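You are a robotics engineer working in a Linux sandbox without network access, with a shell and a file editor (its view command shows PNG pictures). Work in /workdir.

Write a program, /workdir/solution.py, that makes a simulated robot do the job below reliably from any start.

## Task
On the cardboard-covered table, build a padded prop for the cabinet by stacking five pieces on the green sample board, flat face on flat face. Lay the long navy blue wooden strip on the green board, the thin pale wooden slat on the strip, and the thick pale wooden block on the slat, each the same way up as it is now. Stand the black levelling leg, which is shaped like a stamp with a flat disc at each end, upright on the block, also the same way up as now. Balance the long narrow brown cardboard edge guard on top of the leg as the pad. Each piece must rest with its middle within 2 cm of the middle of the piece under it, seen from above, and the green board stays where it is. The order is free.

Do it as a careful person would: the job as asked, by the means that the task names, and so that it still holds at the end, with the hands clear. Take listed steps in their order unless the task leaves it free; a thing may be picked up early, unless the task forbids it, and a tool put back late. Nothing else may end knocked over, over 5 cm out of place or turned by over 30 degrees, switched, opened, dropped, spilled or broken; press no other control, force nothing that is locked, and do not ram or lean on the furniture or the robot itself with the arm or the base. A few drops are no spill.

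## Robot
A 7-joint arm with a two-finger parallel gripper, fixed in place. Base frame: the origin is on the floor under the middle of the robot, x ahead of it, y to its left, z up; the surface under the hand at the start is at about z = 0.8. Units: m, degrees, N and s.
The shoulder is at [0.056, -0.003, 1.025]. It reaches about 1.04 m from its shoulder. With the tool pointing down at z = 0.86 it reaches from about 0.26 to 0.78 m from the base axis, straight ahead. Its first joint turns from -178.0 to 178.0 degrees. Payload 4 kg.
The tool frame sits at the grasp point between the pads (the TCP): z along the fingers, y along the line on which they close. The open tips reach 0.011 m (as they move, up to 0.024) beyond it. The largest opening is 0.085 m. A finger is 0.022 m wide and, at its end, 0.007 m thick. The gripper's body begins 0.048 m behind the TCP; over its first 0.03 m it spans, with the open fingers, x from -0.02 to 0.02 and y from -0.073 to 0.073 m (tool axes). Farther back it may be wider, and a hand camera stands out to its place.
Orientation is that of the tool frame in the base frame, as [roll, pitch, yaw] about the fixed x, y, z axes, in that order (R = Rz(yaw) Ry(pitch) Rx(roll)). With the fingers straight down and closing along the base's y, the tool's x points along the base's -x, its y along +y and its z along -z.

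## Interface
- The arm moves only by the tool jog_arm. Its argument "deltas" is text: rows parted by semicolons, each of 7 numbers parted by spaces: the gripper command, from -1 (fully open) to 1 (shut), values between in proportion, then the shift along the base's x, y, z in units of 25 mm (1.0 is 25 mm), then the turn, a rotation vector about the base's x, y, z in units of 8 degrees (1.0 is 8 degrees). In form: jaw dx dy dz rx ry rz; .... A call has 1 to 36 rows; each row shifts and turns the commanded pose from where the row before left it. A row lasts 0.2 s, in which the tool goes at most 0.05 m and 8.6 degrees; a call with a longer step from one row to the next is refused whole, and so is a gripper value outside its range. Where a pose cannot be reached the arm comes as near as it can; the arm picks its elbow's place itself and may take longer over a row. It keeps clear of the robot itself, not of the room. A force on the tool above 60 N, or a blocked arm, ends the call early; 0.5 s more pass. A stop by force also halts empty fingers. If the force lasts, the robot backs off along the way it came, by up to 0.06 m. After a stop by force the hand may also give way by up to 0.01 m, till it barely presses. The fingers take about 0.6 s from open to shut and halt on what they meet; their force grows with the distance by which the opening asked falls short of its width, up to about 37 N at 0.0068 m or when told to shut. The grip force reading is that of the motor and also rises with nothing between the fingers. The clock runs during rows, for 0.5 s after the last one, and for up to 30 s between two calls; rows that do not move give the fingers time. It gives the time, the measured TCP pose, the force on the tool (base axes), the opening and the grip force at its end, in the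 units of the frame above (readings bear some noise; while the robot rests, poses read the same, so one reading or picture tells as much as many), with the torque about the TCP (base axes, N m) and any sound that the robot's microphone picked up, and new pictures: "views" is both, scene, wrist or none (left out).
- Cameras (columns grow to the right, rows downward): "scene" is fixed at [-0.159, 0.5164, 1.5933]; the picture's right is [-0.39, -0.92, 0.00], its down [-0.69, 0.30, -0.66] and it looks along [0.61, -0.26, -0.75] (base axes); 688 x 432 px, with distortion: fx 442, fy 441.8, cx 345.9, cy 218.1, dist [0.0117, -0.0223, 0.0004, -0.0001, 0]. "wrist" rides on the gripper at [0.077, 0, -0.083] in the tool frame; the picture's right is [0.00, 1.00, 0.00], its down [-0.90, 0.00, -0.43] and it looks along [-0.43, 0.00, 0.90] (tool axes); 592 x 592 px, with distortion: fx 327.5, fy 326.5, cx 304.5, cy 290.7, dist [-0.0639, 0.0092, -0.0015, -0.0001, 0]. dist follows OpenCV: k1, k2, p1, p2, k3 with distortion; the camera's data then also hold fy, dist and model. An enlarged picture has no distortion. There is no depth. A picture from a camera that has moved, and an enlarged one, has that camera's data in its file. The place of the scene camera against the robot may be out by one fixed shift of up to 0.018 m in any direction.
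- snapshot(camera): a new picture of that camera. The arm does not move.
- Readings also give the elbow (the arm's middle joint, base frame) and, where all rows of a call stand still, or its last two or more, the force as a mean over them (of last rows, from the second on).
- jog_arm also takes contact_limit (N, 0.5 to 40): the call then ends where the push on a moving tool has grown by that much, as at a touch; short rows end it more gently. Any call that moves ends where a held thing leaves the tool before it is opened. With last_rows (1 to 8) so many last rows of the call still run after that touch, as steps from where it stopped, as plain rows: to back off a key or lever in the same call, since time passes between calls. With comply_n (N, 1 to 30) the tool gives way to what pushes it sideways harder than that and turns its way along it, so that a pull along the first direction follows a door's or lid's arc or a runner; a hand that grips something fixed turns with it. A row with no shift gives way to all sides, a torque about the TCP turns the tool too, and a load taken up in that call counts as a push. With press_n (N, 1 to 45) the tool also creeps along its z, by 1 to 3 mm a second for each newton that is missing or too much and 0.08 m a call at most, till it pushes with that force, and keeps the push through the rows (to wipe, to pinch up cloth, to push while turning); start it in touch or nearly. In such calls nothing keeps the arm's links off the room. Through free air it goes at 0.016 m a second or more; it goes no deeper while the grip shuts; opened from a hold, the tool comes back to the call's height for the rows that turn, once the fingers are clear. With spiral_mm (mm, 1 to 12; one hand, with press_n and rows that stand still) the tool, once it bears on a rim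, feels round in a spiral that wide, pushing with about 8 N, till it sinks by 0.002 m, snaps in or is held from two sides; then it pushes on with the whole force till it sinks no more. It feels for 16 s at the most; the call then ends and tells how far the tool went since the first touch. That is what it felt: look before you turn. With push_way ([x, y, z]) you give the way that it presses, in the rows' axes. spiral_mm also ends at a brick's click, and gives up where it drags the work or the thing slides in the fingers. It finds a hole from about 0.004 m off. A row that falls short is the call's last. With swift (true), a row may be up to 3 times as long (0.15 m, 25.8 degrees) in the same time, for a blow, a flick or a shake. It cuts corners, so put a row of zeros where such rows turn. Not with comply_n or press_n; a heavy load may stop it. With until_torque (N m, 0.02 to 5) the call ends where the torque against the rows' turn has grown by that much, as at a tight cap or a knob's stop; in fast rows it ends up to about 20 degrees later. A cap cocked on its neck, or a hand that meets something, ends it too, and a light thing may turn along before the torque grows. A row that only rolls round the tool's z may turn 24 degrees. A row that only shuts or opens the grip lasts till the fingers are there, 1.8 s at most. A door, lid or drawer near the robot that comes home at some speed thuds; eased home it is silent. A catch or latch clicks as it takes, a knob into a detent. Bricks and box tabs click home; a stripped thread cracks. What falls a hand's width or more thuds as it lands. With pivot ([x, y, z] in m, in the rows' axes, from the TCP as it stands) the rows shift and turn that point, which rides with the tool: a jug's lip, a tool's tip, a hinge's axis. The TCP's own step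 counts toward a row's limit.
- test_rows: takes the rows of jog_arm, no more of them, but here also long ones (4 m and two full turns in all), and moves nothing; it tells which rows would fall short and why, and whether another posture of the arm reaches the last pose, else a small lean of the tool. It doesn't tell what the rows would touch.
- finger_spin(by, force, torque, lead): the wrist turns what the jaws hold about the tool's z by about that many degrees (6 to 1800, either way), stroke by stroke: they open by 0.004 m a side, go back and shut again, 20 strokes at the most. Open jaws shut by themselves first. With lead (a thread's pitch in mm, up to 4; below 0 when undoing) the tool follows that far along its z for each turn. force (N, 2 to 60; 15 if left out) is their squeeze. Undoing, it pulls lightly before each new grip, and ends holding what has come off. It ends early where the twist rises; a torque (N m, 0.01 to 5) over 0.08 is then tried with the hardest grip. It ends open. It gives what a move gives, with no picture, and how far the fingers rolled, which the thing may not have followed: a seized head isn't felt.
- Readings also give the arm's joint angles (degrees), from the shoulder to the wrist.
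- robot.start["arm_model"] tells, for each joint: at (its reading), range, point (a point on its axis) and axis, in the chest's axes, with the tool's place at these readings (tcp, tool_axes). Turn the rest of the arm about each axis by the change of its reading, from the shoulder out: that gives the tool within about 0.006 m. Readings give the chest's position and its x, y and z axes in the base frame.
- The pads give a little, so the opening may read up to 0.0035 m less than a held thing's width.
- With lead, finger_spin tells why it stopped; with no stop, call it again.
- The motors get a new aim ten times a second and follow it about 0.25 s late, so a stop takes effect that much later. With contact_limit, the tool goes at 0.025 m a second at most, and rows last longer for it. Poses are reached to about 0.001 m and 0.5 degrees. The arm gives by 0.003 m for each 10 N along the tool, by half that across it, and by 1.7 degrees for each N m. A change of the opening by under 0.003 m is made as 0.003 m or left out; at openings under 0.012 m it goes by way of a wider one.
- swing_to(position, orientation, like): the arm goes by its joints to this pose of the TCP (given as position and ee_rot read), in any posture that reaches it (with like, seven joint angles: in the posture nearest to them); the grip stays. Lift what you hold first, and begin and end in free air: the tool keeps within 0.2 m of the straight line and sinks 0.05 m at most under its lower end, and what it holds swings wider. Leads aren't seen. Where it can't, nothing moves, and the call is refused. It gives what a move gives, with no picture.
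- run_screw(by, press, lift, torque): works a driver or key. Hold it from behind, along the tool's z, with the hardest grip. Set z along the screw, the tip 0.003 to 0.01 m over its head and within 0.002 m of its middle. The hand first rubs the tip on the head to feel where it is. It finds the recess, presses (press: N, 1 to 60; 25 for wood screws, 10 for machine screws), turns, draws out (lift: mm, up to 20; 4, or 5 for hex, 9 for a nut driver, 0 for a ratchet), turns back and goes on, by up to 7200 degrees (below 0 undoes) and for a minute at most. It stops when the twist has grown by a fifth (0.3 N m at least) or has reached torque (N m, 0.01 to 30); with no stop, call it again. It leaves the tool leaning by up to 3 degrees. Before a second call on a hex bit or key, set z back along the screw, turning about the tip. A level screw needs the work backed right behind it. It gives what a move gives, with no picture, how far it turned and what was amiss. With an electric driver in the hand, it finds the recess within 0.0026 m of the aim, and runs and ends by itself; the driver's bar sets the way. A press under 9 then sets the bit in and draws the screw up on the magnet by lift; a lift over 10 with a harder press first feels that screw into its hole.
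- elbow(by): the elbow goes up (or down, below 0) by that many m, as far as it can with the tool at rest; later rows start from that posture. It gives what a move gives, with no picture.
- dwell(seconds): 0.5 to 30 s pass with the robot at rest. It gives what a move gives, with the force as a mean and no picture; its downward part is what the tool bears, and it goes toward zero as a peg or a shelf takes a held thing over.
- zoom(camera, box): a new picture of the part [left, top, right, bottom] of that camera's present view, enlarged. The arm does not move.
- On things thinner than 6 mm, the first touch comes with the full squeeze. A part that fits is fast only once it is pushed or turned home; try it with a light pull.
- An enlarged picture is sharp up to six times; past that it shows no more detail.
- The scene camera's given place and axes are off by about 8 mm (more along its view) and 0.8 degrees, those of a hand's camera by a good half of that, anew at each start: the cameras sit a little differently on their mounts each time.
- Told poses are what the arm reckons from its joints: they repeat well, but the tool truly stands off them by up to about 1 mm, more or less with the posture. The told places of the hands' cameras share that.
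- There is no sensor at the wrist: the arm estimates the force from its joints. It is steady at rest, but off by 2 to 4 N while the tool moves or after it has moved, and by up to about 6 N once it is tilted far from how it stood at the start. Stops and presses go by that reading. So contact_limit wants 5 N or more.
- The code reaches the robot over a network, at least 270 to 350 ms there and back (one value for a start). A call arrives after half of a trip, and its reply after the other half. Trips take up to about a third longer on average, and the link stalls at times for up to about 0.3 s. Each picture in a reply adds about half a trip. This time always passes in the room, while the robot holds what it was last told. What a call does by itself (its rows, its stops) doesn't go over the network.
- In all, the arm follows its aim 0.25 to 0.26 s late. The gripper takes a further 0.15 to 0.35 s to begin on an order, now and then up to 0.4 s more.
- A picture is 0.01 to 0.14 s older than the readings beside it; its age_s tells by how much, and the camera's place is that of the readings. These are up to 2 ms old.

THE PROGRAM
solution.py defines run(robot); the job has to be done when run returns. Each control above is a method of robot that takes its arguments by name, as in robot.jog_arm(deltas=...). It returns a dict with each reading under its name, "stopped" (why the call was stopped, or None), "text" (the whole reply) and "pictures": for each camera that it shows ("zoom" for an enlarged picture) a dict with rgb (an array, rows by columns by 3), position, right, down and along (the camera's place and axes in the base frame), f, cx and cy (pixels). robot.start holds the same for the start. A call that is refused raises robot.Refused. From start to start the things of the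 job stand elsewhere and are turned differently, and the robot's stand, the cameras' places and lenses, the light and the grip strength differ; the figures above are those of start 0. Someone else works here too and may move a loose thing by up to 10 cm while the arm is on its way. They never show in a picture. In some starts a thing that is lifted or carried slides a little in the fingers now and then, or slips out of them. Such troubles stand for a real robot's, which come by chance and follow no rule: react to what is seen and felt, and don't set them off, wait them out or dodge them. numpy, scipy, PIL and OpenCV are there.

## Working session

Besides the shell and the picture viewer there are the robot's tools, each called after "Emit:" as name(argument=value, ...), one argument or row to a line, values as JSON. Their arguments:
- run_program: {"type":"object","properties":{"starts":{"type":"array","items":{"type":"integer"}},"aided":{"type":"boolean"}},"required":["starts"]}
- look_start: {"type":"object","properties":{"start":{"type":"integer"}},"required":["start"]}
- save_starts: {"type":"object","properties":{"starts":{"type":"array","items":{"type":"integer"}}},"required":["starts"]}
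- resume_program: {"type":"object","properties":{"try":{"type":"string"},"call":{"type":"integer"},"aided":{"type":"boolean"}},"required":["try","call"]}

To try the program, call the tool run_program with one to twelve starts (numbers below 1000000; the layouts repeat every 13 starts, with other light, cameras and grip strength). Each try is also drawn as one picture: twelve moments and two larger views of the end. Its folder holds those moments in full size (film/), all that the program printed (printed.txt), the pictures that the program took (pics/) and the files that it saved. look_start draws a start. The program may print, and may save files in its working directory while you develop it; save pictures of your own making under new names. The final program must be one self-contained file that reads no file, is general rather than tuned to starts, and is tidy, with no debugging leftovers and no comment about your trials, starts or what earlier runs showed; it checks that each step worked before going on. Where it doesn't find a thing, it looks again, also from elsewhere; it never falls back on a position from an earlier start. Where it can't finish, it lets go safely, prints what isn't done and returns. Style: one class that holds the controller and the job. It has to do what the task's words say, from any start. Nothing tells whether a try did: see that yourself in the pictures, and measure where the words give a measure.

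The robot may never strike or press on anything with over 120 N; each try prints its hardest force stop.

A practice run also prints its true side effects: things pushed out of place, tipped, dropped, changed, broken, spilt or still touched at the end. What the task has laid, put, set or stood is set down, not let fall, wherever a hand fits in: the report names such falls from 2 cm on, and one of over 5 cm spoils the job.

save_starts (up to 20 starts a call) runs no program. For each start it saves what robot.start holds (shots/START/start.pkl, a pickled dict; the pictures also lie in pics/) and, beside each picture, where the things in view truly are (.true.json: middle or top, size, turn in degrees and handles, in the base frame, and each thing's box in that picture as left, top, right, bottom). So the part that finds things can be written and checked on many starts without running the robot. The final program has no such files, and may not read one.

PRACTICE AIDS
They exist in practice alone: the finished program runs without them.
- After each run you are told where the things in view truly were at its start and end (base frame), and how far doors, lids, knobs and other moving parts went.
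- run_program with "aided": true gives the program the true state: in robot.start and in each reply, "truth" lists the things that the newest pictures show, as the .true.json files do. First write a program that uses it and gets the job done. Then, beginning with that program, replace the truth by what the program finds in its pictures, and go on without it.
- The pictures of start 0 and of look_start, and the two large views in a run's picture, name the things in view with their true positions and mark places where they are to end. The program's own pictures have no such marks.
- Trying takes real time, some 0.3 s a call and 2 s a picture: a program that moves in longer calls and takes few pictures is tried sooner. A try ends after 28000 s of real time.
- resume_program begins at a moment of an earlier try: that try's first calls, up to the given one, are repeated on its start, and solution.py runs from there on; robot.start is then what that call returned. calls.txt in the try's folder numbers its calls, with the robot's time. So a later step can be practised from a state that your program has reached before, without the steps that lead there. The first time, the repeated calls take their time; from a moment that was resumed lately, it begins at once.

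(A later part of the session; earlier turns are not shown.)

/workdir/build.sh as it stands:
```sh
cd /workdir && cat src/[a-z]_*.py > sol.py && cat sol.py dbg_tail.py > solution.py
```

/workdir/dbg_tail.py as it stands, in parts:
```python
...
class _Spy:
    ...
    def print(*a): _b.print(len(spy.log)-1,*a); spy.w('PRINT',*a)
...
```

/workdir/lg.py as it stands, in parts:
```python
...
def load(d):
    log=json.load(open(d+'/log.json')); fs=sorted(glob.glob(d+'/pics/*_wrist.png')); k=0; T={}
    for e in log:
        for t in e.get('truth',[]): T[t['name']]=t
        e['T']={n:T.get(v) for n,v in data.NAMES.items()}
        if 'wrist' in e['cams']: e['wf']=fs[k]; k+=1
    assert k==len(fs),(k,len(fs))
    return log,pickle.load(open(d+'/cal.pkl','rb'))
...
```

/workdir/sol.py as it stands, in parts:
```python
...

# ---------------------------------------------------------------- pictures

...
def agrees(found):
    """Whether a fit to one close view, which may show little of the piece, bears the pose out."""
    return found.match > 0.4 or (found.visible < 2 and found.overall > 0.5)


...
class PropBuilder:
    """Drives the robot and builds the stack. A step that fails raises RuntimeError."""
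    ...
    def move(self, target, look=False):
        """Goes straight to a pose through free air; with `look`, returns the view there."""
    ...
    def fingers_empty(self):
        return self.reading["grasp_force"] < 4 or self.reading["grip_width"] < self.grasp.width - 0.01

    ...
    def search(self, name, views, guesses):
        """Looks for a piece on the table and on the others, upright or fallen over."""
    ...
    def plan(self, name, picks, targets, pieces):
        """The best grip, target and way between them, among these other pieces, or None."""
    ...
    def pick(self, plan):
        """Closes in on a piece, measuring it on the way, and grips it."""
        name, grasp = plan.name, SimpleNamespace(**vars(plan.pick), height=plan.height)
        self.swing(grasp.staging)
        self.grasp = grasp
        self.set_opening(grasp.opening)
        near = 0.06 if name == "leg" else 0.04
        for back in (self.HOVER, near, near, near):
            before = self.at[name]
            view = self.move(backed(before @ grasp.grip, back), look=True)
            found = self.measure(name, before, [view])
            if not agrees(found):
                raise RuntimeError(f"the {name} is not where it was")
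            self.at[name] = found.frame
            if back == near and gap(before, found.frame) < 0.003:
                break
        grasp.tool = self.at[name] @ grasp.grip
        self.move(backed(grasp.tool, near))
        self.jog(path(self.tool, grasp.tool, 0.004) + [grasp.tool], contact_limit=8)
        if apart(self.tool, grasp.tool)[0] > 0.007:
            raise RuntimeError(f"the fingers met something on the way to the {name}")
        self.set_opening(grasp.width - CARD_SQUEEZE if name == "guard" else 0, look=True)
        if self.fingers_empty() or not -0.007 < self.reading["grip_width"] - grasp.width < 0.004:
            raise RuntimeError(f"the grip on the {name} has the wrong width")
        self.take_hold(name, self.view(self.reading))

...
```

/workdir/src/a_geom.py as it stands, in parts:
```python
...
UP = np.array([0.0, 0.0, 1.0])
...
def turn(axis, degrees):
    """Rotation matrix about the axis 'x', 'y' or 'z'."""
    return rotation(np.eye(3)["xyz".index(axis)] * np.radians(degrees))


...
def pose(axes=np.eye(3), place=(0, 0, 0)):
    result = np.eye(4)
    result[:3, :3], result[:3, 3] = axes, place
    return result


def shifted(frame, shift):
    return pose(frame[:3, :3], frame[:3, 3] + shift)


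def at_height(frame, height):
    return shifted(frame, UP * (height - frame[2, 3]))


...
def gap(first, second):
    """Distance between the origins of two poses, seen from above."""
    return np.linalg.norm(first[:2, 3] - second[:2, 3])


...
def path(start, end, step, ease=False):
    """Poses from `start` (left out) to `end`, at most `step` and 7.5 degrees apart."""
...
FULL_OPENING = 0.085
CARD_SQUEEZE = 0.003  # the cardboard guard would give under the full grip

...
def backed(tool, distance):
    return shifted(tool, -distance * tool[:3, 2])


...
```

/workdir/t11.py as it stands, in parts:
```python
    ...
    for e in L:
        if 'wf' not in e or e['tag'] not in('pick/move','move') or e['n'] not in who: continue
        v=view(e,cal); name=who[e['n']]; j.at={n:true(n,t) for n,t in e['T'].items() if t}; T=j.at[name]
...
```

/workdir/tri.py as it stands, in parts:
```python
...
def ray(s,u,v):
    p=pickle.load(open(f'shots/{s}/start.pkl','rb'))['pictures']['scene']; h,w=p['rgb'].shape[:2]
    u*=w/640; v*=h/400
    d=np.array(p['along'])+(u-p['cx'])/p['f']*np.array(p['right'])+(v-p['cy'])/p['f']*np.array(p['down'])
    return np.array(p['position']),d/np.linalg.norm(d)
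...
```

Emit:
run_program(
  starts=[20,25,26,27,28,29,30,31,32,33,34,35],
  aided=true,
)

```text
start 20: the program ran to its end; ended at 271 s after 88 calls; force stops 0; side effects: none; picture: runs/012_start20/film.png
truly, at the start (base frame, m): filler offcut middle [0.588, 0.276, 0.809], turned -45.0 degrees; sage finish sample middle [0.312, 0.292, 0.806], turned 132.0 degrees; face frame rail middle [0.194, 0.456, 0.809], turned 45.0 degrees; corner block middle [0.538, 0.172, 0.83], turned -45.0 degrees; levelling leg middle [0.511, 0.593, 0.855], turned -19.0 degrees; cardboard edge guard middle [0.399, 0.435, 0.813], turned -77.0 degrees
truly, at the end (base frame, m): filler offcut middle [0.313, 0.293, 0.821], turned -93.0 degrees; sage finish sample middle [0.312, 0.292, 0.806], turned 132.0 degrees; face frame rail middle [0.314, 0.293, 0.84], turned -3.0 degrees; corner block middle [0.315, 0.293, 0.88], turned -93.0 degrees; levelling leg middle [0.315, 0.294, 0.961], turned 52.0 degrees; cardboard edge guard middle [0.316, 0.295, 1.025], turned -78.0 degrees
truly, parts that move: compact drill direction switch slides from 0 (shut) to 8 (open) mm: 0 at the start, 0 to 0 on the way, 0 at the end; impact driver trigger slides from 0 (shut) to 8 (open) mm: -0 at the start, -0 to -0 on the way, -0 at the end; impact driver direction switch slides from 0 (shut) to 8 (open) mm: 0 at the start, 0 to 0 on the way, 0 at the end; compact drill trigger slides from 0 (shut) to 8 (open) mm: -0 at the start, -0 to -0 on the way, -0 at the end
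88 The prop is built.
calls 89 real 865 gaps [2, 1, 1, 2, 1]

start 25: the program ran to its end; ended at 229 s after 81 calls; force stops 0; side effects: none; picture: runs/012_start25/film.png
truly, at the start (base frame, m): filler offcut middle [0.563, 0.269, 0.809], turned -45.0 degrees; sage finish sample middle [0.304, 0.259, 0.806], turned 10.0 degrees; face frame rail middle [0.194, 0.456, 0.809], turned 45.0 degrees; corner block middle [0.457, 0.224, 0.83], turned -45.0 degrees; levelling leg middle [0.537, 0.555, 0.855], turned 162.0 degrees; cardboard edge guard middle [0.399, 0.435, 0.813], turned -77.0 degrees
truly, at the end (base frame, m): filler offcut middle [0.305, 0.259, 0.821], turned -80.0 degrees; sage finish sample middle [0.304, 0.259, 0.806], turned 10.0 degrees; face frame rail middle [0.305, 0.258, 0.84], turned 10.0 degrees; corner block middle [0.305, 0.258, 0.88], turned -80.0 degrees; levelling leg middle [0.304, 0.259, 0.961], turned -114.0 degrees; cardboard edge guard middle [0.306, 0.26, 1.025], turned -80.0 degrees
truly, parts that move: near hanging rail screw slides from 0 (shut) to 8 (open) mm: 0 at the start, 0 to 0 on the way, 0 at the end
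81 The prop is built.
calls 82 real 742 gaps [1, 0, 1, 2, 3]

start 26: the program ran to its end; ended at 287 s after 90 calls; force stops 0; side effects: none; picture: runs/012_start26/film.png
truly, at the start (base frame, m): filler offcut middle [0.561, 0.241, 0.809], turned -45.0 degrees; sage finish sample middle [0.397, 0.166, 0.806], turned 38.0 degrees; face frame rail middle [0.194, 0.456, 0.809], turned 45.0 degrees; corner block middle [0.537, 0.113, 0.83], turned -45.0 degrees; levelling leg middle [0.593, 0.54, 0.855], turned -126.0 degrees; cardboard edge guard middle [0.399, 0.435, 0.813], turned -77.0 degrees
truly, at the end (base frame, m): filler offcut middle [0.398, 0.165, 0.821], turned -52.0 degrees; sage finish sample middle [0.397, 0.166, 0.806], turned 38.0 degrees; face frame rail middle [0.398, 0.165, 0.84], turned 38.0 degrees; corner block middle [0.398, 0.165, 0.88], turned -52.0 degrees; levelling leg middle [0.399, 0.163, 0.961], turned -89.0 degrees; cardboard edge guard middle [0.399, 0.163, 1.025], turned -83.0 degrees; compact drill direction switch middle [0.492, -0.252, 0.951], slid to 0.0 (shut 0.0, open 0.008); compact drill middle [0.463, -0.287, 0.93], turned -135.0 degrees; compact drill trigger middle [0.478, -0.271, 0.94], slid to -0.0 (shut 0.0, open 0.008)
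truly, parts that move: compact drill direction switch slides from 0 (shut) to 8 (open) mm: 0 at the start, 0 to 0 on the way, 0 at the end; impact driver trigger slides from 0 (shut) to 8 (open) mm: -0 at the start, -0 to -0 on the way, -0 at the end; impact driver direction switch slides from 0 (shut) to 8 (open) mm: 0 at the start, 0 to 0 on the way, 0 at the end; compact drill trigger slides from 0 (shut) to 8 (open) mm: -0 at the start, -0 to -0 on the way, -0 at the end
90 The prop is built.
calls 91 real 928 gaps [0, 1, 1, 2, 1]

start 27: the program ran to its end; ended at 294 s after 98 calls; force stops 0; side effects: none; picture: runs/012_start27/film.png
truly, at the start (base frame, m): filler offcut middle [0.63, 0.299, 0.809], turned -45.0 degrees; sage finish sample middle [0.344, 0.287, 0.806], turned -154.0 degrees; face frame rail middle [0.23, 0.492, 0.809], turned 45.0 degrees; corner block middle [0.57, 0.181, 0.83], turned -45.0 degrees; levelling leg middle [0.53, 0.666, 0.855], turned -33.0 degrees; cardboard edge guard middle [0.435, 0.47, 0.813], turned -77.0 degrees
truly, at the end (base frame, m): filler offcut middle [0.344, 0.287, 0.821], turned -64.0 degrees; sage finish sample middle [0.344, 0.287, 0.806], turned -154.0 degrees; face frame rail middle [0.343, 0.286, 0.84], turned 26.0 degrees; corner block middle [0.343, 0.286, 0.88], turned -64.0 degrees; levelling leg middle [0.343, 0.285, 0.961], turned 22.0 degrees; cardboard edge guard middle [0.344, 0.286, 1.025], turned -79.0 degrees
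truly, parts that move: impact driver trigger slides from 0 (shut) to 8 (open) mm: -0 at the start, -0 to -0 on the way, -0 at the end; near hanging rail screw slides from 0 (shut) to 8 (open) mm: 0 at the start, 0 to 0 on the way, 0 at the end
75 Looking again: the guard is not where it was.
98 The prop is built.
calls 99 real 959 gaps [0, 1, 1, 2, 1]

start 28: the program ran to its end; ended at 334 s after 112 calls; force stops 0; side effects: none; picture: runs/012_start28/film.png
truly, at the start (base frame, m): filler offcut middle [0.633, 0.258, 0.809], turned -45.0 degrees; sage finish sample middle [0.472, 0.086, 0.806], turned -38.0 degrees; face frame rail middle [0.23, 0.421, 0.809], turned 45.0 degrees; corner block middle [0.613, 0.155, 0.83], turned -45.0 degrees; levelling leg middle [0.604, 0.499, 0.855], turned 137.0 degrees; cardboard edge guard middle [0.435, 0.4, 0.813], turned -77.0 degrees; small hardware box middle [0.196, 0.618, 0.849], turned -63.0 degrees
truly, at the end (base frame, m): filler offcut middle [0.473, 0.084, 0.821], turned -128.0 degrees; sage finish sample middle [0.472, 0.086, 0.806], turned -38.0 degrees; face frame rail middle [0.473, 0.084, 0.84], turned -37.0 degrees; corner block middle [0.472, 0.083, 0.88], turned -128.0 degrees; levelling leg middle [0.472, 0.084, 0.961], turned 47.0 degrees; cardboard edge guard middle [0.472, 0.084, 1.025], turned -98.0 degrees; compact drill direction switch middle [0.528, -0.287, 0.951], slid to 0.0 (shut 0.0, open 0.008); compact drill middle [0.498, -0.322, 0.93], turned -135.0 degrees; compact drill trigger middle [0.513, -0.307, 0.94], slid to -0.0 (shut 0.0, open 0.008)
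truly, parts that move: near hanging rail screw slides from 0 (shut) to 8 (open) mm: 0 at the start, 0 to 0 on the way, 0 at the end; impact driver trigger slides from 0 (shut) to 8 (open) mm: -0 at the start, -0 to -0 on the way, -0 at the end; impact driver direction switch slides from 0 (shut) to 8 (open) mm: 0 at the start, 0 to 0 on the way, 0 at the end; compact drill direction switch slides from 0 (shut) to 8 (open) mm: 0 at the start, 0 to 0 on the way, 0 at the end; compact drill trigger slides from 0 (shut) to 8 (open) mm: -0 at the start, -0 to -0 on the way, -0 at the end
park block
89 Looking again: the guard is not where it was.
112 The prop is built.
calls 113 real 1088 gaps [0, 1, 1, 1, 0]

start 29: the program ran to its end; ended at 272 s after 95 calls; force stops 0; side effects: none; picture: runs/012_start29/film.png
truly, at the start (base frame, m): filler offcut middle [0.574, 0.362, 0.809], turned -45.0 degrees; sage finish sample middle [0.436, 0.254, 0.806], turned 127.0 degrees; face frame rail middle [0.194, 0.527, 0.809], turned 45.0 degrees; corner block middle [0.537, 0.184, 0.83], turned -45.0 degrees; levelling leg middle [0.496, 0.662, 0.855], turned 155.0 degrees; cardboard edge guard middle [0.399, 0.506, 0.813], turned -77.0 degrees
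truly, at the end (base frame, m): filler offcut middle [0.436, 0.255, 0.821], turned 37.0 degrees; sage finish sample middle [0.436, 0.254, 0.806], turned 127.0 degrees; face frame rail middle [0.436, 0.255, 0.84], turned 127.0 degrees; corner block middle [0.436, 0.255, 0.88], turned -143.0 degrees; levelling leg middle [0.437, 0.254, 0.961], turned -152.0 degrees; cardboard edge guard middle [0.437, 0.255, 1.025], turned -82.0 degrees; compact drill direction switch middle [0.492, -0.181, 0.951], slid to 0.0 (shut 0.0, open 0.008); compact drill middle [0.463, -0.216, 0.93], turned -135.0 degrees; compact drill trigger middle [0.478, -0.201, 0.94], slid to -0.0 (shut 0.0, open 0.008)
truly, parts that move: compact drill direction switch slides from 0 (shut) to 8 (open) mm: 0 at the start, 0 to 0 on the way, 0 at the end; impact driver trigger slides from 0 (shut) to 8 (open) mm: -0 at the start, -0 to -0 on the way, -0 at the end; impact driver direction switch slides from 0 (shut) to 8 (open) mm: 0 at the start, 0 to 0 on the way, 0 at the end; compact drill trigger slides from 0 (shut) to 8 (open) mm: -0 at the start, -0 to -0 on the way, -0 at the end
park block
95 The prop is built.
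calls 96 real 892 gaps [1, 2, 2, 1, 1]

start 30: the program ran to its end; ended at 270 s after 94 calls; force stops 0; side effects: none; picture: runs/012_start30/film.png
truly, at the start (base frame, m): filler offcut middle [0.614, 0.272, 0.809], turned -45.0 degrees; sage finish sample middle [0.34, 0.213, 0.806], turned 128.0 degrees; face frame rail middle [0.194, 0.456, 0.809], turned 45.0 degrees; corner block middle [0.496, 0.261, 0.83], turned -45.0 degrees; levelling leg middle [0.587, 0.514, 0.855], turned 42.0 degrees; cardboard edge guard middle [0.399, 0.435, 0.813], turned -77.0 degrees
truly, at the end (base frame, m): filler offcut middle [0.342, 0.213, 0.821], turned 38.0 degrees; sage finish sample middle [0.34, 0.213, 0.806], turned 128.0 degrees; face frame rail middle [0.342, 0.213, 0.84], turned 128.0 degrees; corner block middle [0.341, 0.214, 0.88], turned 38.0 degrees; levelling leg middle [0.341, 0.215, 0.961], turned 125.0 degrees; cardboard edge guard middle [0.341, 0.214, 1.025], turned -82.0 degrees
truly, parts that move: impact driver trigger slides from 0 (shut) to 8 (open) mm: -0 at the start, -0 to -0 on the way, -0 at the end; impact driver direction switch slides from 0 (shut) to 8 (open) mm: 0 at the start, 0 to 0 on the way, 0 at the end; compact drill direction switch slides from 0 (shut) to 8 (open) mm: 0 at the start, 0 to 0 on the way, 0 at the end; compact drill trigger slides from 0 (shut) to 8 (open) mm: -0 at the start, -0 to -0 on the way, -0 at the end
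park block
94 The prop is built.
calls 95 real 943 gaps [1, 2, 2, 1, 1]

start 31: the program ran to its end; ended at 271 s after 88 calls; force stops 0; side effects: none; picture: runs/012_start31/film.png
truly, at the start (base frame, m): filler offcut middle [0.629, 0.335, 0.809], turned -45.0 degrees; sage finish sample middle [0.326, 0.302, 0.806], turned 25.0 degrees; face frame rail middle [0.23, 0.492, 0.809], turned 45.0 degrees; corner block middle [0.527, 0.123, 0.83], turned -45.0 degrees; levelling leg middle [0.593, 0.574, 0.855], turned 151.0 degrees; cardboard edge guard middle [0.435, 0.47, 0.813], turned -77.0 degrees
truly, at the end (base frame, m): filler offcut middle [0.326, 0.301, 0.821], turned -66.0 degrees; sage finish sample middle [0.326, 0.302, 0.806], turned 25.0 degrees; face frame rail middle [0.326, 0.302, 0.84], turned 24.0 degrees; corner block middle [0.326, 0.301, 0.88], turned -65.0 degrees; levelling leg middle [0.326, 0.3, 0.961], turned -140.0 degrees; cardboard edge guard middle [0.325, 0.301, 1.025], turned -81.0 degrees
truly, parts that move: compact drill direction switch slides from 0 (shut) to 8 (open) mm: 0 at the start, 0 to 0 on the way, 0 at the end; impact driver direction switch slides from 0 (shut) to 8 (open) mm: 0 at the start, 0 to 0 on the way, 0 at the end; impact driver trigger slides from 0 (shut) to 8 (open) mm: -0 at the start, -0 to -0 on the way, -0 at the end
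88 The prop is built.
calls 89 real 927 gaps [0, 1, 2, 1, 1]

start 32: the program ran to its end; ended at 345 s after 111 calls; force stops 0; side effects: none; picture: runs/012_start32/film.png
truly, at the start (base frame, m): filler offcut middle [0.76, 0.053, 0.809], turned -45.0 degrees; sage finish sample middle [0.571, -0.074, 0.806], turned -60.0 degrees; face frame rail middle [0.336, 0.244, 0.809], turned 45.0 degrees; corner block middle [0.7, -0.004, 0.83], turned -45.0 degrees; levelling leg middle [0.618, 0.4, 0.855], turned 179.0 degrees; cardboard edge guard middle [0.541, 0.223, 0.813], turned -77.0 degrees
truly, at the end (base frame, m): filler offcut middle [0.569, -0.075, 0.821], turned 30.0 degrees; sage finish sample middle [0.571, -0.074, 0.806], turned -60.0 degrees; face frame rail middle [0.569, -0.076, 0.84], turned 120.0 degrees; corner block middle [0.57, -0.076, 0.88], turned 30.0 degrees; levelling leg middle [0.571, -0.076, 0.961], turned 162.0 degrees; cardboard edge guard middle [0.571, -0.075, 1.025], turned -119.0 degrees; compact drill direction switch middle [0.634, -0.464, 0.951], slid to 0.0 (shut 0.0, open 0.008); compact drill middle [0.604, -0.499, 0.93], turned -135.0 degrees; compact drill trigger middle [0.62, -0.483, 0.94], slid to -0.0 (shut 0.0, open 0.008)
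truly, parts that move: compact drill direction switch slides from 0 (shut) to 8 (open) mm: 0 at the start, 0 to 0 on the way, 0 at the end; compact drill trigger slides from 0 (shut) to 8 (open) mm: -0 at the start, -0 to -0 on the way, -0 at the end; impact driver trigger slides from 0 (shut) to 8 (open) mm: -0 at the start, -0 to -0 on the way, -0 at the end; impact driver direction switch slides from 0 (shut) to 8 (open) mm: 0 at the start, 0 to 0 on the way, 0 at the end
park block
88 Looking again: the guard is not where it was.
111 The prop is built.
calls 112 real 1115 gaps [0, 1, 1, 1, 2]

start 33: the program ran to its end; ended at 233 s after 81 calls; force stops 0; side effects: none; picture: runs/012_start33/film.png
truly, at the start (base frame, m): filler offcut middle [0.588, 0.276, 0.809], turned -45.0 degrees; sage finish sample middle [0.312, 0.292, 0.806], turned 132.0 degrees; face frame rail middle [0.194, 0.456, 0.809], turned 45.0 degrees; corner block middle [0.538, 0.172, 0.83], turned -45.0 degrees; levelling leg middle [0.511, 0.593, 0.855], turned -19.0 degrees; cardboard edge guard middle [0.399, 0.435, 0.813], turned -77.0 degrees; compact drill direction switch middle [0.492, -0.252, 0.951], slid to 0.0 (shut 0.0, open 0.008); compact drill middle [0.463, -0.287, 0.93], turned -135.0 degrees
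truly, at the end (base frame, m): filler offcut middle [0.313, 0.292, 0.821], turned -93.0 degrees; sage finish sample middle [0.312, 0.292, 0.806], turned 132.0 degrees; face frame rail middle [0.313, 0.291, 0.84], turned -3.0 degrees; corner block middle [0.312, 0.292, 0.88], turned -93.0 degrees; levelling leg middle [0.312, 0.29, 0.961], turned 51.0 degrees; cardboard edge guard middle [0.313, 0.29, 1.025], turned -79.0 degrees
truly, parts that move: compact drill direction switch slides from 0 (shut) to 8 (open) mm: 0 at the start, 0 to 0 on the way, 0 at the end; near hanging rail screw slides from 0 (shut) to 8 (open) mm: 0 at the start, 0 to 0 on the way, 0 at the end; impact driver trigger slides from 0 (shut) to 8 (open) mm: -0 at the start, -0 to -0 on the way, -0 at the end; impact driver direction switch slides from 0 (shut) to 8 (open) mm: 0 at the start, 0 to 0 on the way, 0 at the end; compact drill trigger slides from 0 (shut) to 8 (open) mm: -0 at the start, -0 to -0 on the way, -0 at the end
81 The prop is built.
calls 82 real 814 gaps [1, 0, 2, 1, 2]

start 34: the program ran to its end; ended at 304 s after 97 calls; force stops 0; side effects: none; picture: runs/012_start34/film.png
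truly, at the start (base frame, m): filler offcut middle [0.619, 0.336, 0.809], turned -45.0 degrees; sage finish sample middle [0.327, 0.296, 0.806], turned -47.0 degrees; face frame rail middle [0.194, 0.527, 0.809], turned 45.0 degrees; corner block middle [0.453, 0.173, 0.83], turned -45.0 degrees; levelling leg middle [0.586, 0.603, 0.855], turned 167.0 degrees; cardboard edge guard middle [0.399, 0.506, 0.813], turned -77.0 degrees
truly, at the end (base frame, m): filler offcut middle [0.327, 0.296, 0.821], turned 43.0 degrees; sage finish sample middle [0.327, 0.296, 0.806], turned -47.0 degrees; face frame rail middle [0.327, 0.296, 0.84], turned 133.0 degrees; corner block middle [0.328, 0.297, 0.88], turned 43.0 degrees; levelling leg middle [0.327, 0.298, 0.961], turned -118.0 degrees; cardboard edge guard middle [0.327, 0.299, 1.025], turned -77.0 degrees
truly, parts that move: compact drill direction switch slides from 0 (shut) to 8 (open) mm: 0 at the start, 0 to 0 on the way, 0 at the end; compact drill trigger slides from 0 (shut) to 8 (open) mm: -0 at the start, -0 to -0 on the way, -0 at the end; impact driver direction switch slides from 0 (shut) to 8 (open) mm: 0 at the start, 0 to 0 on the way, 0 at the end; impact driver trigger slides from 0 (shut) to 8 (open) mm: -0 at the start, -0 to -0 on the way, -0 at the end; near hanging rail screw slides from 0 (shut) to 8 (open) mm: 0 at the start, 0 to 0 on the way, 0 at the end
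74 Looking again: the guard is not where it was.
97 The prop is built.
calls 98 real 956 gaps [1, 1, 1, 1, 1]

start 35: the program ran to its end; ended at 237 s after 81 calls; force stops 0; side effects: none; picture: runs/012_start35/film.png
truly, at the start (base frame, m): filler offcut middle [0.619, 0.265, 0.809], turned -45.0 degrees; sage finish sample middle [0.359, 0.209, 0.806], turned 96.0 degrees; face frame rail middle [0.194, 0.456, 0.809], turned 45.0 degrees; corner block middle [0.486, 0.135, 0.83], turned -45.0 degrees; levelling leg middle [0.48, 0.616, 0.855], turned -164.0 degrees; cardboard edge guard middle [0.418, 0.393, 0.813], turned -77.0 degrees; compact drill direction switch middle [0.492, -0.252, 0.951], slid to 0.0 (shut 0.0, open 0.008); compact drill middle [0.463, -0.287, 0.93], turned -135.0 degrees; compact drill trigger middle [0.478, -0.271, 0.94], slid to -0.0 (shut 0.0, open 0.008)
truly, at the end (base frame, m): filler offcut middle [0.36, 0.21, 0.821], turned -84.0 degrees; sage finish sample middle [0.359, 0.209, 0.806], turned 96.0 degrees; face frame rail middle [0.361, 0.209, 0.84], turned 6.0 degrees; corner block middle [0.361, 0.209, 0.88], turned -84.0 degrees; levelling leg middle [0.362, 0.209, 0.961], turned -119.0 degrees; cardboard edge guard middle [0.362, 0.208, 1.025], turned -70.0 degrees; compact drill direction switch middle [0.492, -0.252, 0.951], slid to 0.0 (shut 0.0, open 0.008); compact drill middle [0.463, -0.287, 0.93], turned -135.0 degrees
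truly, parts that move: compact drill direction switch slides from 0 (shut) to 8 (open) mm: 0 at the start, 0 to 0 on the way, 0 at the end; compact drill trigger slides from 0 (shut) to 8 (open) mm: -0 at the start, -0 to -0 on the way, -0 at the end; near hanging rail screw slides from 0 (shut) to 8 (open) mm: 0 at the start, 0 to 0 on the way, 0 at the end; impact driver trigger slides from 0 (shut) to 8 (open) mm: -0 at the start, -0 to -0 on the way, -0 at the end; impact driver direction switch slides from 0 (shut) to 8 (open) mm: 0 at the start, 0 to 0 on the way, 0 at the end
81 The prop is built.
calls 82 real 839 gaps [1, 2, 1, 1, 1]
```

```bash
cd /workdir && cat > anom.py <<'E'
import sys,re
for d in sys.argv[1:]:
    out=[]; n=0
    for l in open(d+'/trace.txt'):
        w=l.split()
        if w[0].isdigit(): n=w[0]
        if 'REFUSED' in l or 'blocked' in l or 'reach' in l or 'heard' in l or 'PRINT Look' in l: out.append(f'{n}: '+re.sub(r'\[.*\]','',l).strip()[:130])
        elif w[0].startswith('held') and (w[0]!='held1' or w[1]!='True' or max(map(abs,map(float,re.search(r'moved \[(.*?)\]',l).group(1).split())))>3.5): out.append(f'{n}: '+re.sub(r'at \[.*?\]','',' '.join(w)))
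        elif w[0]=='fit1' and float(w[2][1:5])<0.5: out.append(f'{n}: '+re.sub(r'at \[.*?\]','',' '.join(w)))
        elif 'pick/set_opening' in l and 'PIC' in l and 0.02<float(w[-3])<0.03: out.append(f'guard grip {w[-3]} {w[-2]}')
        elif w[0].isdigit() and w[1]=='pick' and 'stopped' in l: out.append(f'{n}: pick touch')
    print(d); [print('   ',o) for o in out]
E
python3 anom.py runs/012_*
```

```text
runs/012_start20
    75: fit1 guard m0.00/1.00 s0/0  tilt 0.2 moved [ 0.2 -0.4 0.6] err [ 0.7 0.3 -0. ] 0
    guard grip 0.0279 8.4
    79: held15 True guard m0.00/1.00 s0/0  tilt 0.3 moved [-0.2 -0.1 -0.1] err [-0.1 -0.2 -0.7] 0
    80: held15 True guard m0.00/0.98 s0/0  tilt 0.5 moved [0.1 0. 0.3] err [-0.6 0.1 -0.2] 0
runs/012_start25
    15: held15 True strip m0.74/0.80 s19/19  tilt 0.4 moved [ 0.1 -0.1 -0. ] err [ 0.3 -0.2 1. ] 0
    guard grip 0.0281 7.7
    72: held15 True guard m0.00/0.93 s0/0  tilt 0.4 moved [ 0. 0. -0.3] err [ 0.8 -1.4 1.1] 0
    73: held15 True guard m0.00/1.00 s0/0  tilt 0.5 moved [-0.1 0. 0.3] err [ 0.1 -1.8 0.7] 1
runs/012_start26
    23: held15 True strip m0.58/0.55 s19/20  tilt 0.2 moved [ 0.2 -0.3 0.2] err [-0.1 0.5 -0.2] 0
    24: held15 True strip m0.75/0.66 s19/20  tilt 0.1 moved [-0.1 -0.1 -0.2] err [-0.1 0.6 -0.8] 0
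    24: fit1 board m0.38/0.57 s5/13  tilt 0.0 moved [ 0.1 -1.4 -0.1] err [ 0.7 -1.8 -2.1] 0
    25: held15 True strip m0.78/0.68 s19/20  tilt 0.2 moved [-0.1 -0.1 0.1] err [-0.4 0.8 -0.4] 0
    guard grip 0.0276 14.0
    81: held15 True guard m0.00/0.93 s0/0  tilt 0.5 moved [0.2 0.1 0.3] err [ 0.9 1.1 -0.5] 0
    82: held15 True guard m0.00/0.98 s0/0  tilt 0.8 moved [-0.2 -0.1 0.4] err [0.2 0.6 0.7] 1
runs/012_start27
    75: fit1 guard m0.00/0.00 s0/4  tilt 0.1 moved [0. 0. 0.] err [ 60.9 -55.2 -1.9] 0
    75: PRINT Looking again: the guard is not where it was.
    guard grip 0.0277 11.3
    89: held15 True guard m0.00/0.91 s0/0  tilt 0.2 moved [-0.2 -0. 0.1] err [ 1.5 -3. -0.9] 0
    90: held15 True guard m0.00/0.96 s0/0  tilt 0.2 moved [ 0. 0. -0.3] err [ 0.5 -3. -0.4] 0
runs/012_start28
    36: held15 True strip m0.73/0.69 s19/21  tilt 0.1 moved [-0. 0.1 -0.6] err [-0.1 0.3 -0.8] 0
    66: held1 True block m0.89/0.95 s24/25  tilt 0.2 moved [-0.6 0. -3.6] err [-0.4 -0. -1.5] 0
    89: fit1 guard m0.00/0.00 s0/3  tilt 0.3 moved [0. 0. 0.] err [ 75.4 -62.1 -0.8] 0
    89: PRINT Looking again: the guard is not where it was.
    guard grip 0.0276 9.3
runs/012_start29
    guard grip 0.0279 5.9
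    86: held15 True guard m0.00/0.96 s0/0  tilt 0.4 moved [ 0.2 0.1 -0.2] err [-0.5 1.3 0.6] 0
    87: held15 True guard m0.00/1.00 s0/0  tilt 0.2 moved [ 0.1 0.1 -0.1] err [ 0.3 0.8 -0.9] 0
runs/012_start30
    29: held15 True strip m0.71/0.66 s19/22  tilt 0.2 moved [ 0. -0.1 -0.6] err [ 0.1 0.8 -0.3] 0
    guard grip 0.0276 9.3
    85: held15 True guard m0.00/0.95 s0/0  tilt 0.6 moved [ 0.1 0.1 -0.6] err [ 0. -0. -0.2] 0
    86: held15 True guard m0.00/1.00 s0/0  tilt 1.0 moved [-0.2 -0.1 0.2] err [-0.2 0.4 -0.4] 1
runs/012_start31
    guard grip 0.0275 11.5
runs/012_start32
    36: held1 True strip m0.97/1.00 s17/17  tilt 0.5 moved [ 0. -0.1 -3.6] err [0.3 0.2 0.4] 0
    88: fit1 guard m0.00/0.00 s0/3  tilt 0.1 moved [0. 0. 0.] err [ 81.2 -29.7 -0.6] 0
    88: PRINT Looking again: the guard is not where it was.
    guard grip 0.0281 8.1
runs/012_start33
    68: fit1 guard m0.00/1.00 s0/0  tilt 0.2 moved [0.2 0.8 0.9] err [ 0.4 1. -0.5] 0
    guard grip 0.0275 10.8
    72: held15 True guard m0.00/0.98 s0/0  tilt 0.3 moved [ 0.1 -0. -0.6] err [-0.9 0.5 -1. ] 0
    73: held15 True guard m0.00/1.00 s0/0  tilt 0.9 moved [-0.1 -0. 0.8] err [-0.8 0.9 -0.5] 1
runs/012_start34
    22: held15 True strip m0.74/0.70 s19/22  tilt 0.2 moved [-0. -0.2 -0.3] err [-0.3 0.1 -0.8] 0
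    74: fit1 guard m0.00/0.01 s0/3  tilt 0.0 moved [0.6 0.1 0. ] err [-37.8 68.1 -0.8] 0
    74: PRINT Looking again: the guard is not where it was.
    guard grip 0.0276 10.1
    88: held15 False guard m0.36/0.90 s1/3  tilt 0.1 moved [0. 0. 0.] err [ 0.6 -0.5 0.1] 0
runs/012_start35
    68: fit1 guard m0.00/0.99 s0/0  tilt 0.1 moved [-0.1 -0.4 0.6] err [1.3 0.5 0. ] 0
    guard grip 0.028 5.4
    72: held15 True guard m0.00/1.00 s0/0  tilt 0.2 moved [-0.1 0. -0.1] err [-0.4 -0.2 -0.5] 0
    73: held15 True guard m0.00/1.00 s0/0  tilt 0.1 moved [ 0.2 -0.1 0. ] err [-0. 0. -0.2] 0
```

```bash
cd /workdir && python3 - <<'E'
import json,glob,numpy as np,data
for f in sorted(glob.glob('runs/0*/log.json')):
    L=json.load(open(f)); T={}; 
    for e in L:
        for t in e.get('truth',[]):
            n=t['name']
            if n in data.NAMES.values():
                if n in T:
                    p,q=T[n],t; d=np.array(q['centre'])-p[0]['centre']
                    if np.hypot(*d[:2])>0.02 and abs(d[2])<0.008 and e['grasp_force']<3 and not any(x['grasp_force']>3 and np.linalg.norm(np.array(x['position'])-p[0]['centre'])<0.06 for x in L[p[1]['n']:e['n']+1]):
                        c=np.array(p[0]['centre'])
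                        print(f[5:-9],n[:14],'shift',(d[:2]*1000).round(),'turn',q['yaw']-p[0]['yaw'],'dist before/after %.3f %.3f'%(np.linalg.norm(p[1]['position']-c),np.linalg.norm(e['position']-c)),p[1]['n'],e['n'])
                T[n]=(t,e)
E
```

```text
004_start0 cardboard edge shift [-36.  52.] turn 0.0 dist before/after 0.115 0.054 71 72
005_start4 cardboard edge shift [-38.  44.] turn 0.0 dist before/after 0.117 0.057 71 72
005_start4 cardboard edge shift [-18.  20.] turn 0.0 dist before/after 0.093 0.278 72 73
005_start7 levelling leg shift [-66. -77.] turn -1.0 dist before/after 0.144 0.086 56 57
005_start9 cardboard edge shift [-19.  48.] turn 0.0 dist before/after 0.117 0.058 71 72
009_start11 cardboard edge shift [-39.  40.] turn 0.0 dist before/after 0.116 0.056 81 82
009_start3 levelling leg shift [-64.  39.] turn 22.0 dist before/after 0.367 0.112 74 75
009_start9 cardboard edge shift [ 22. -60.] turn 0.0 dist before/after 0.117 0.057 74 75
009_start9 cardboard edge shift [ 10. -32.] turn 0.0 dist before/after 0.066 0.117 75 76
011_start14 levelling leg shift [-53.  -3.] turn 4.0 dist before/after 0.381 0.112 52 53
011_start20 cardboard edge shift [ 42. -54.] turn 1.0 dist before/after 0.114 0.056 74 75
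011_start22 cardboard edge shift [ 56. -55.] turn 0.0 dist before/after 0.116 0.057 76 77
012_start27 cardboard edge shift [-61.  54.] turn 0.0 dist before/after 0.118 0.056 74 75
012_start28 cardboard edge shift [-76.  62.] turn 1.0 dist before/after 0.119 0.059 88 89
012_start32 cardboard edge shift [-82.  29.] turn 2.0 dist before/after 0.119 0.060 87 88
012_start34 cardboard edge shift [ 39. -68.] turn 0.0 dist before/after 0.119 0.059 73 74
```

```bash
cd /workdir && python3 - <<'E'
import re,glob,numpy as np
m={}
for f in glob.glob('runs/01[12]*/trace.txt')+glob.glob('runs/009*/trace.txt'):
    L=open(f).read().split('\n'); k=0
    for a,b in zip(L,L[1:]):
        if 'pick/set_opening' in a: k=0
        if ' pick/move' in a and 'fit1' in b:
            k+=1; d=np.array(re.search(r'moved \[(.*?)\]',b).group(1).split(),float); m.setdefault((b.split()[1],min(k,2)),[]).append(np.hypot(*d[:2]))
for k in sorted(m): print(k,len(m[k]),np.sort(m[k])[-4:].round(1))
def sub(f,a,b):
    s=open(f).read(); assert s.count(a)==1,(f,a,s.count(a)); open(f,'w').write(s.replace(a,b))
J='src/f_job.py'
sub(J,'''        near = 0.06 if name == "leg" else 0.04
        for back in (self.HOVER, near, near, near):
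''','''        for back in (self.HOVER, 0.06) if name == "leg" else (self.HOVER, 0.075, 0.04):
''')
sub(J,'''            if not agrees(found):
                raise RuntimeError(f"the {name} is not where it was")
            self.at[name] = found.frame
            if back == near and gap(before, found.frame) < 0.003:
                break
        grasp.tool = self.at[name] @ grasp.grip
        self.move(backed(grasp.tool, near))
''','''            if not agrees(found) or (back < self.HOVER and gap(before, found.frame) > 0.006):
                raise RuntimeError(f"the {name} is not where it was")
            self.at[name] = found.frame
        grasp.tool = self.at[name] @ grasp.grip
        self.move(backed(grasp.tool, back))
''')
sub(J,'self.reading["grasp_force"] < 4','self.reading["grasp_force"] < 3')
sub('src/a_geom.py','CARD_SQUEEZE = 0.003','CARD_SQUEEZE = 0.0048')
E
cat > sabotage.py <<'E'

# ======== practice only: lets go of a piece behind the program's back ========
_CASES=__CASES__
_run0=run
def run(robot):
    key=min(_KEYS,key=lambda s:np.abs(np.array(_KEYS[s])-robot.start['pictures']['scene']['position']).sum())
    name,when,lift=_CASES[key]; _b.print('SABOTAGE',key,name,when,lift); done=[]
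    carry0=PropBuilder.carry
    def carry(j,plan):
        if j.held==name and not done:
            done.append(1)
            if when=='mid':
                j.move(at_height(j.tool,plan.height)); way=path(j.tool,at_height(plan.target@j.grasp.grip,plan.height),0.02)
                j.move(way[int(lift*(len(way)-1))])
            else:
                t=shifted(j.tool,UP*lift); 
                if when=='tip': t=pose(t[:3,:3]@turn('y',-45 if name=='leg' else 60),t[:3,3])
                j.move(t)
            o=j.opening
            j.robot.jog_arm(deltas="-1 0 0 0 0 0 0;-1 0 0 0 0 0 0;-1 0 0 0 0 0 0")
            if name=='leg':
                j.reading=j.robot.jog_arm(deltas="-1 0 0 0 0 0 0")
        return carry0(j,plan)
    PropBuilder.carry=carry
    try: _run0(robot)
    finally: PropBuilder.carry=carry0
E
cat > mksab.py <<'E'
import sys,pickle
cases=eval(sys.argv[1])
keys={s:[round(float(x),4) for x in pickle.load(open(f'shots/{s}/start.pkl','rb'))['pictures']['scene']['position']] for s in cases}
open('solution.py','w').write(open('sol.py').read()+open('dbg_tail.py').read()+f'\n_KEYS={keys}\n'+open('sabotage.py').read().replace('__CASES__',repr(cases)))
E
sh build.sh; python3 mksab.py "{0:('leg','mid',0.5),1:('leg','tip',0.05),2:('leg','lift',0.1),3:('block','tip',0.05),4:('block','mid',0.6),5:('guard','mid',0.5),6:('leg','mid',0.7),7:('strip','mid',0.6),8:('slat','mid',0.7),9:('leg','mid',0.3),10:('guard','mid',0.8),11:('block','mid',0.8)}"; python3 -c "import solution"
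```

```text
('block', 1) 32 [1. 1. 1. 1.]
('block', 2) 32 [0.6 0.6 0.7 0.9]
('guard', 1) 33 [1.1 3.6 3.8 3.9]
('guard', 2) 36 [1.5 7.3 7.4 7.8]
('leg', 1) 25 [1.5 1.7 2.1 5.1]
('leg', 2) 24 [0.8 0.9 1.  1.3]
('slat', 1) 24 [1.1 1.2 1.2 1.7]
('slat', 2) 24 [1.1 1.1 1.2 1.2]
('strip', 1) 24 [1.6 1.6 1.6 1.8]
('strip', 2) 24 [0.4 0.4 0.6 0.6]
```

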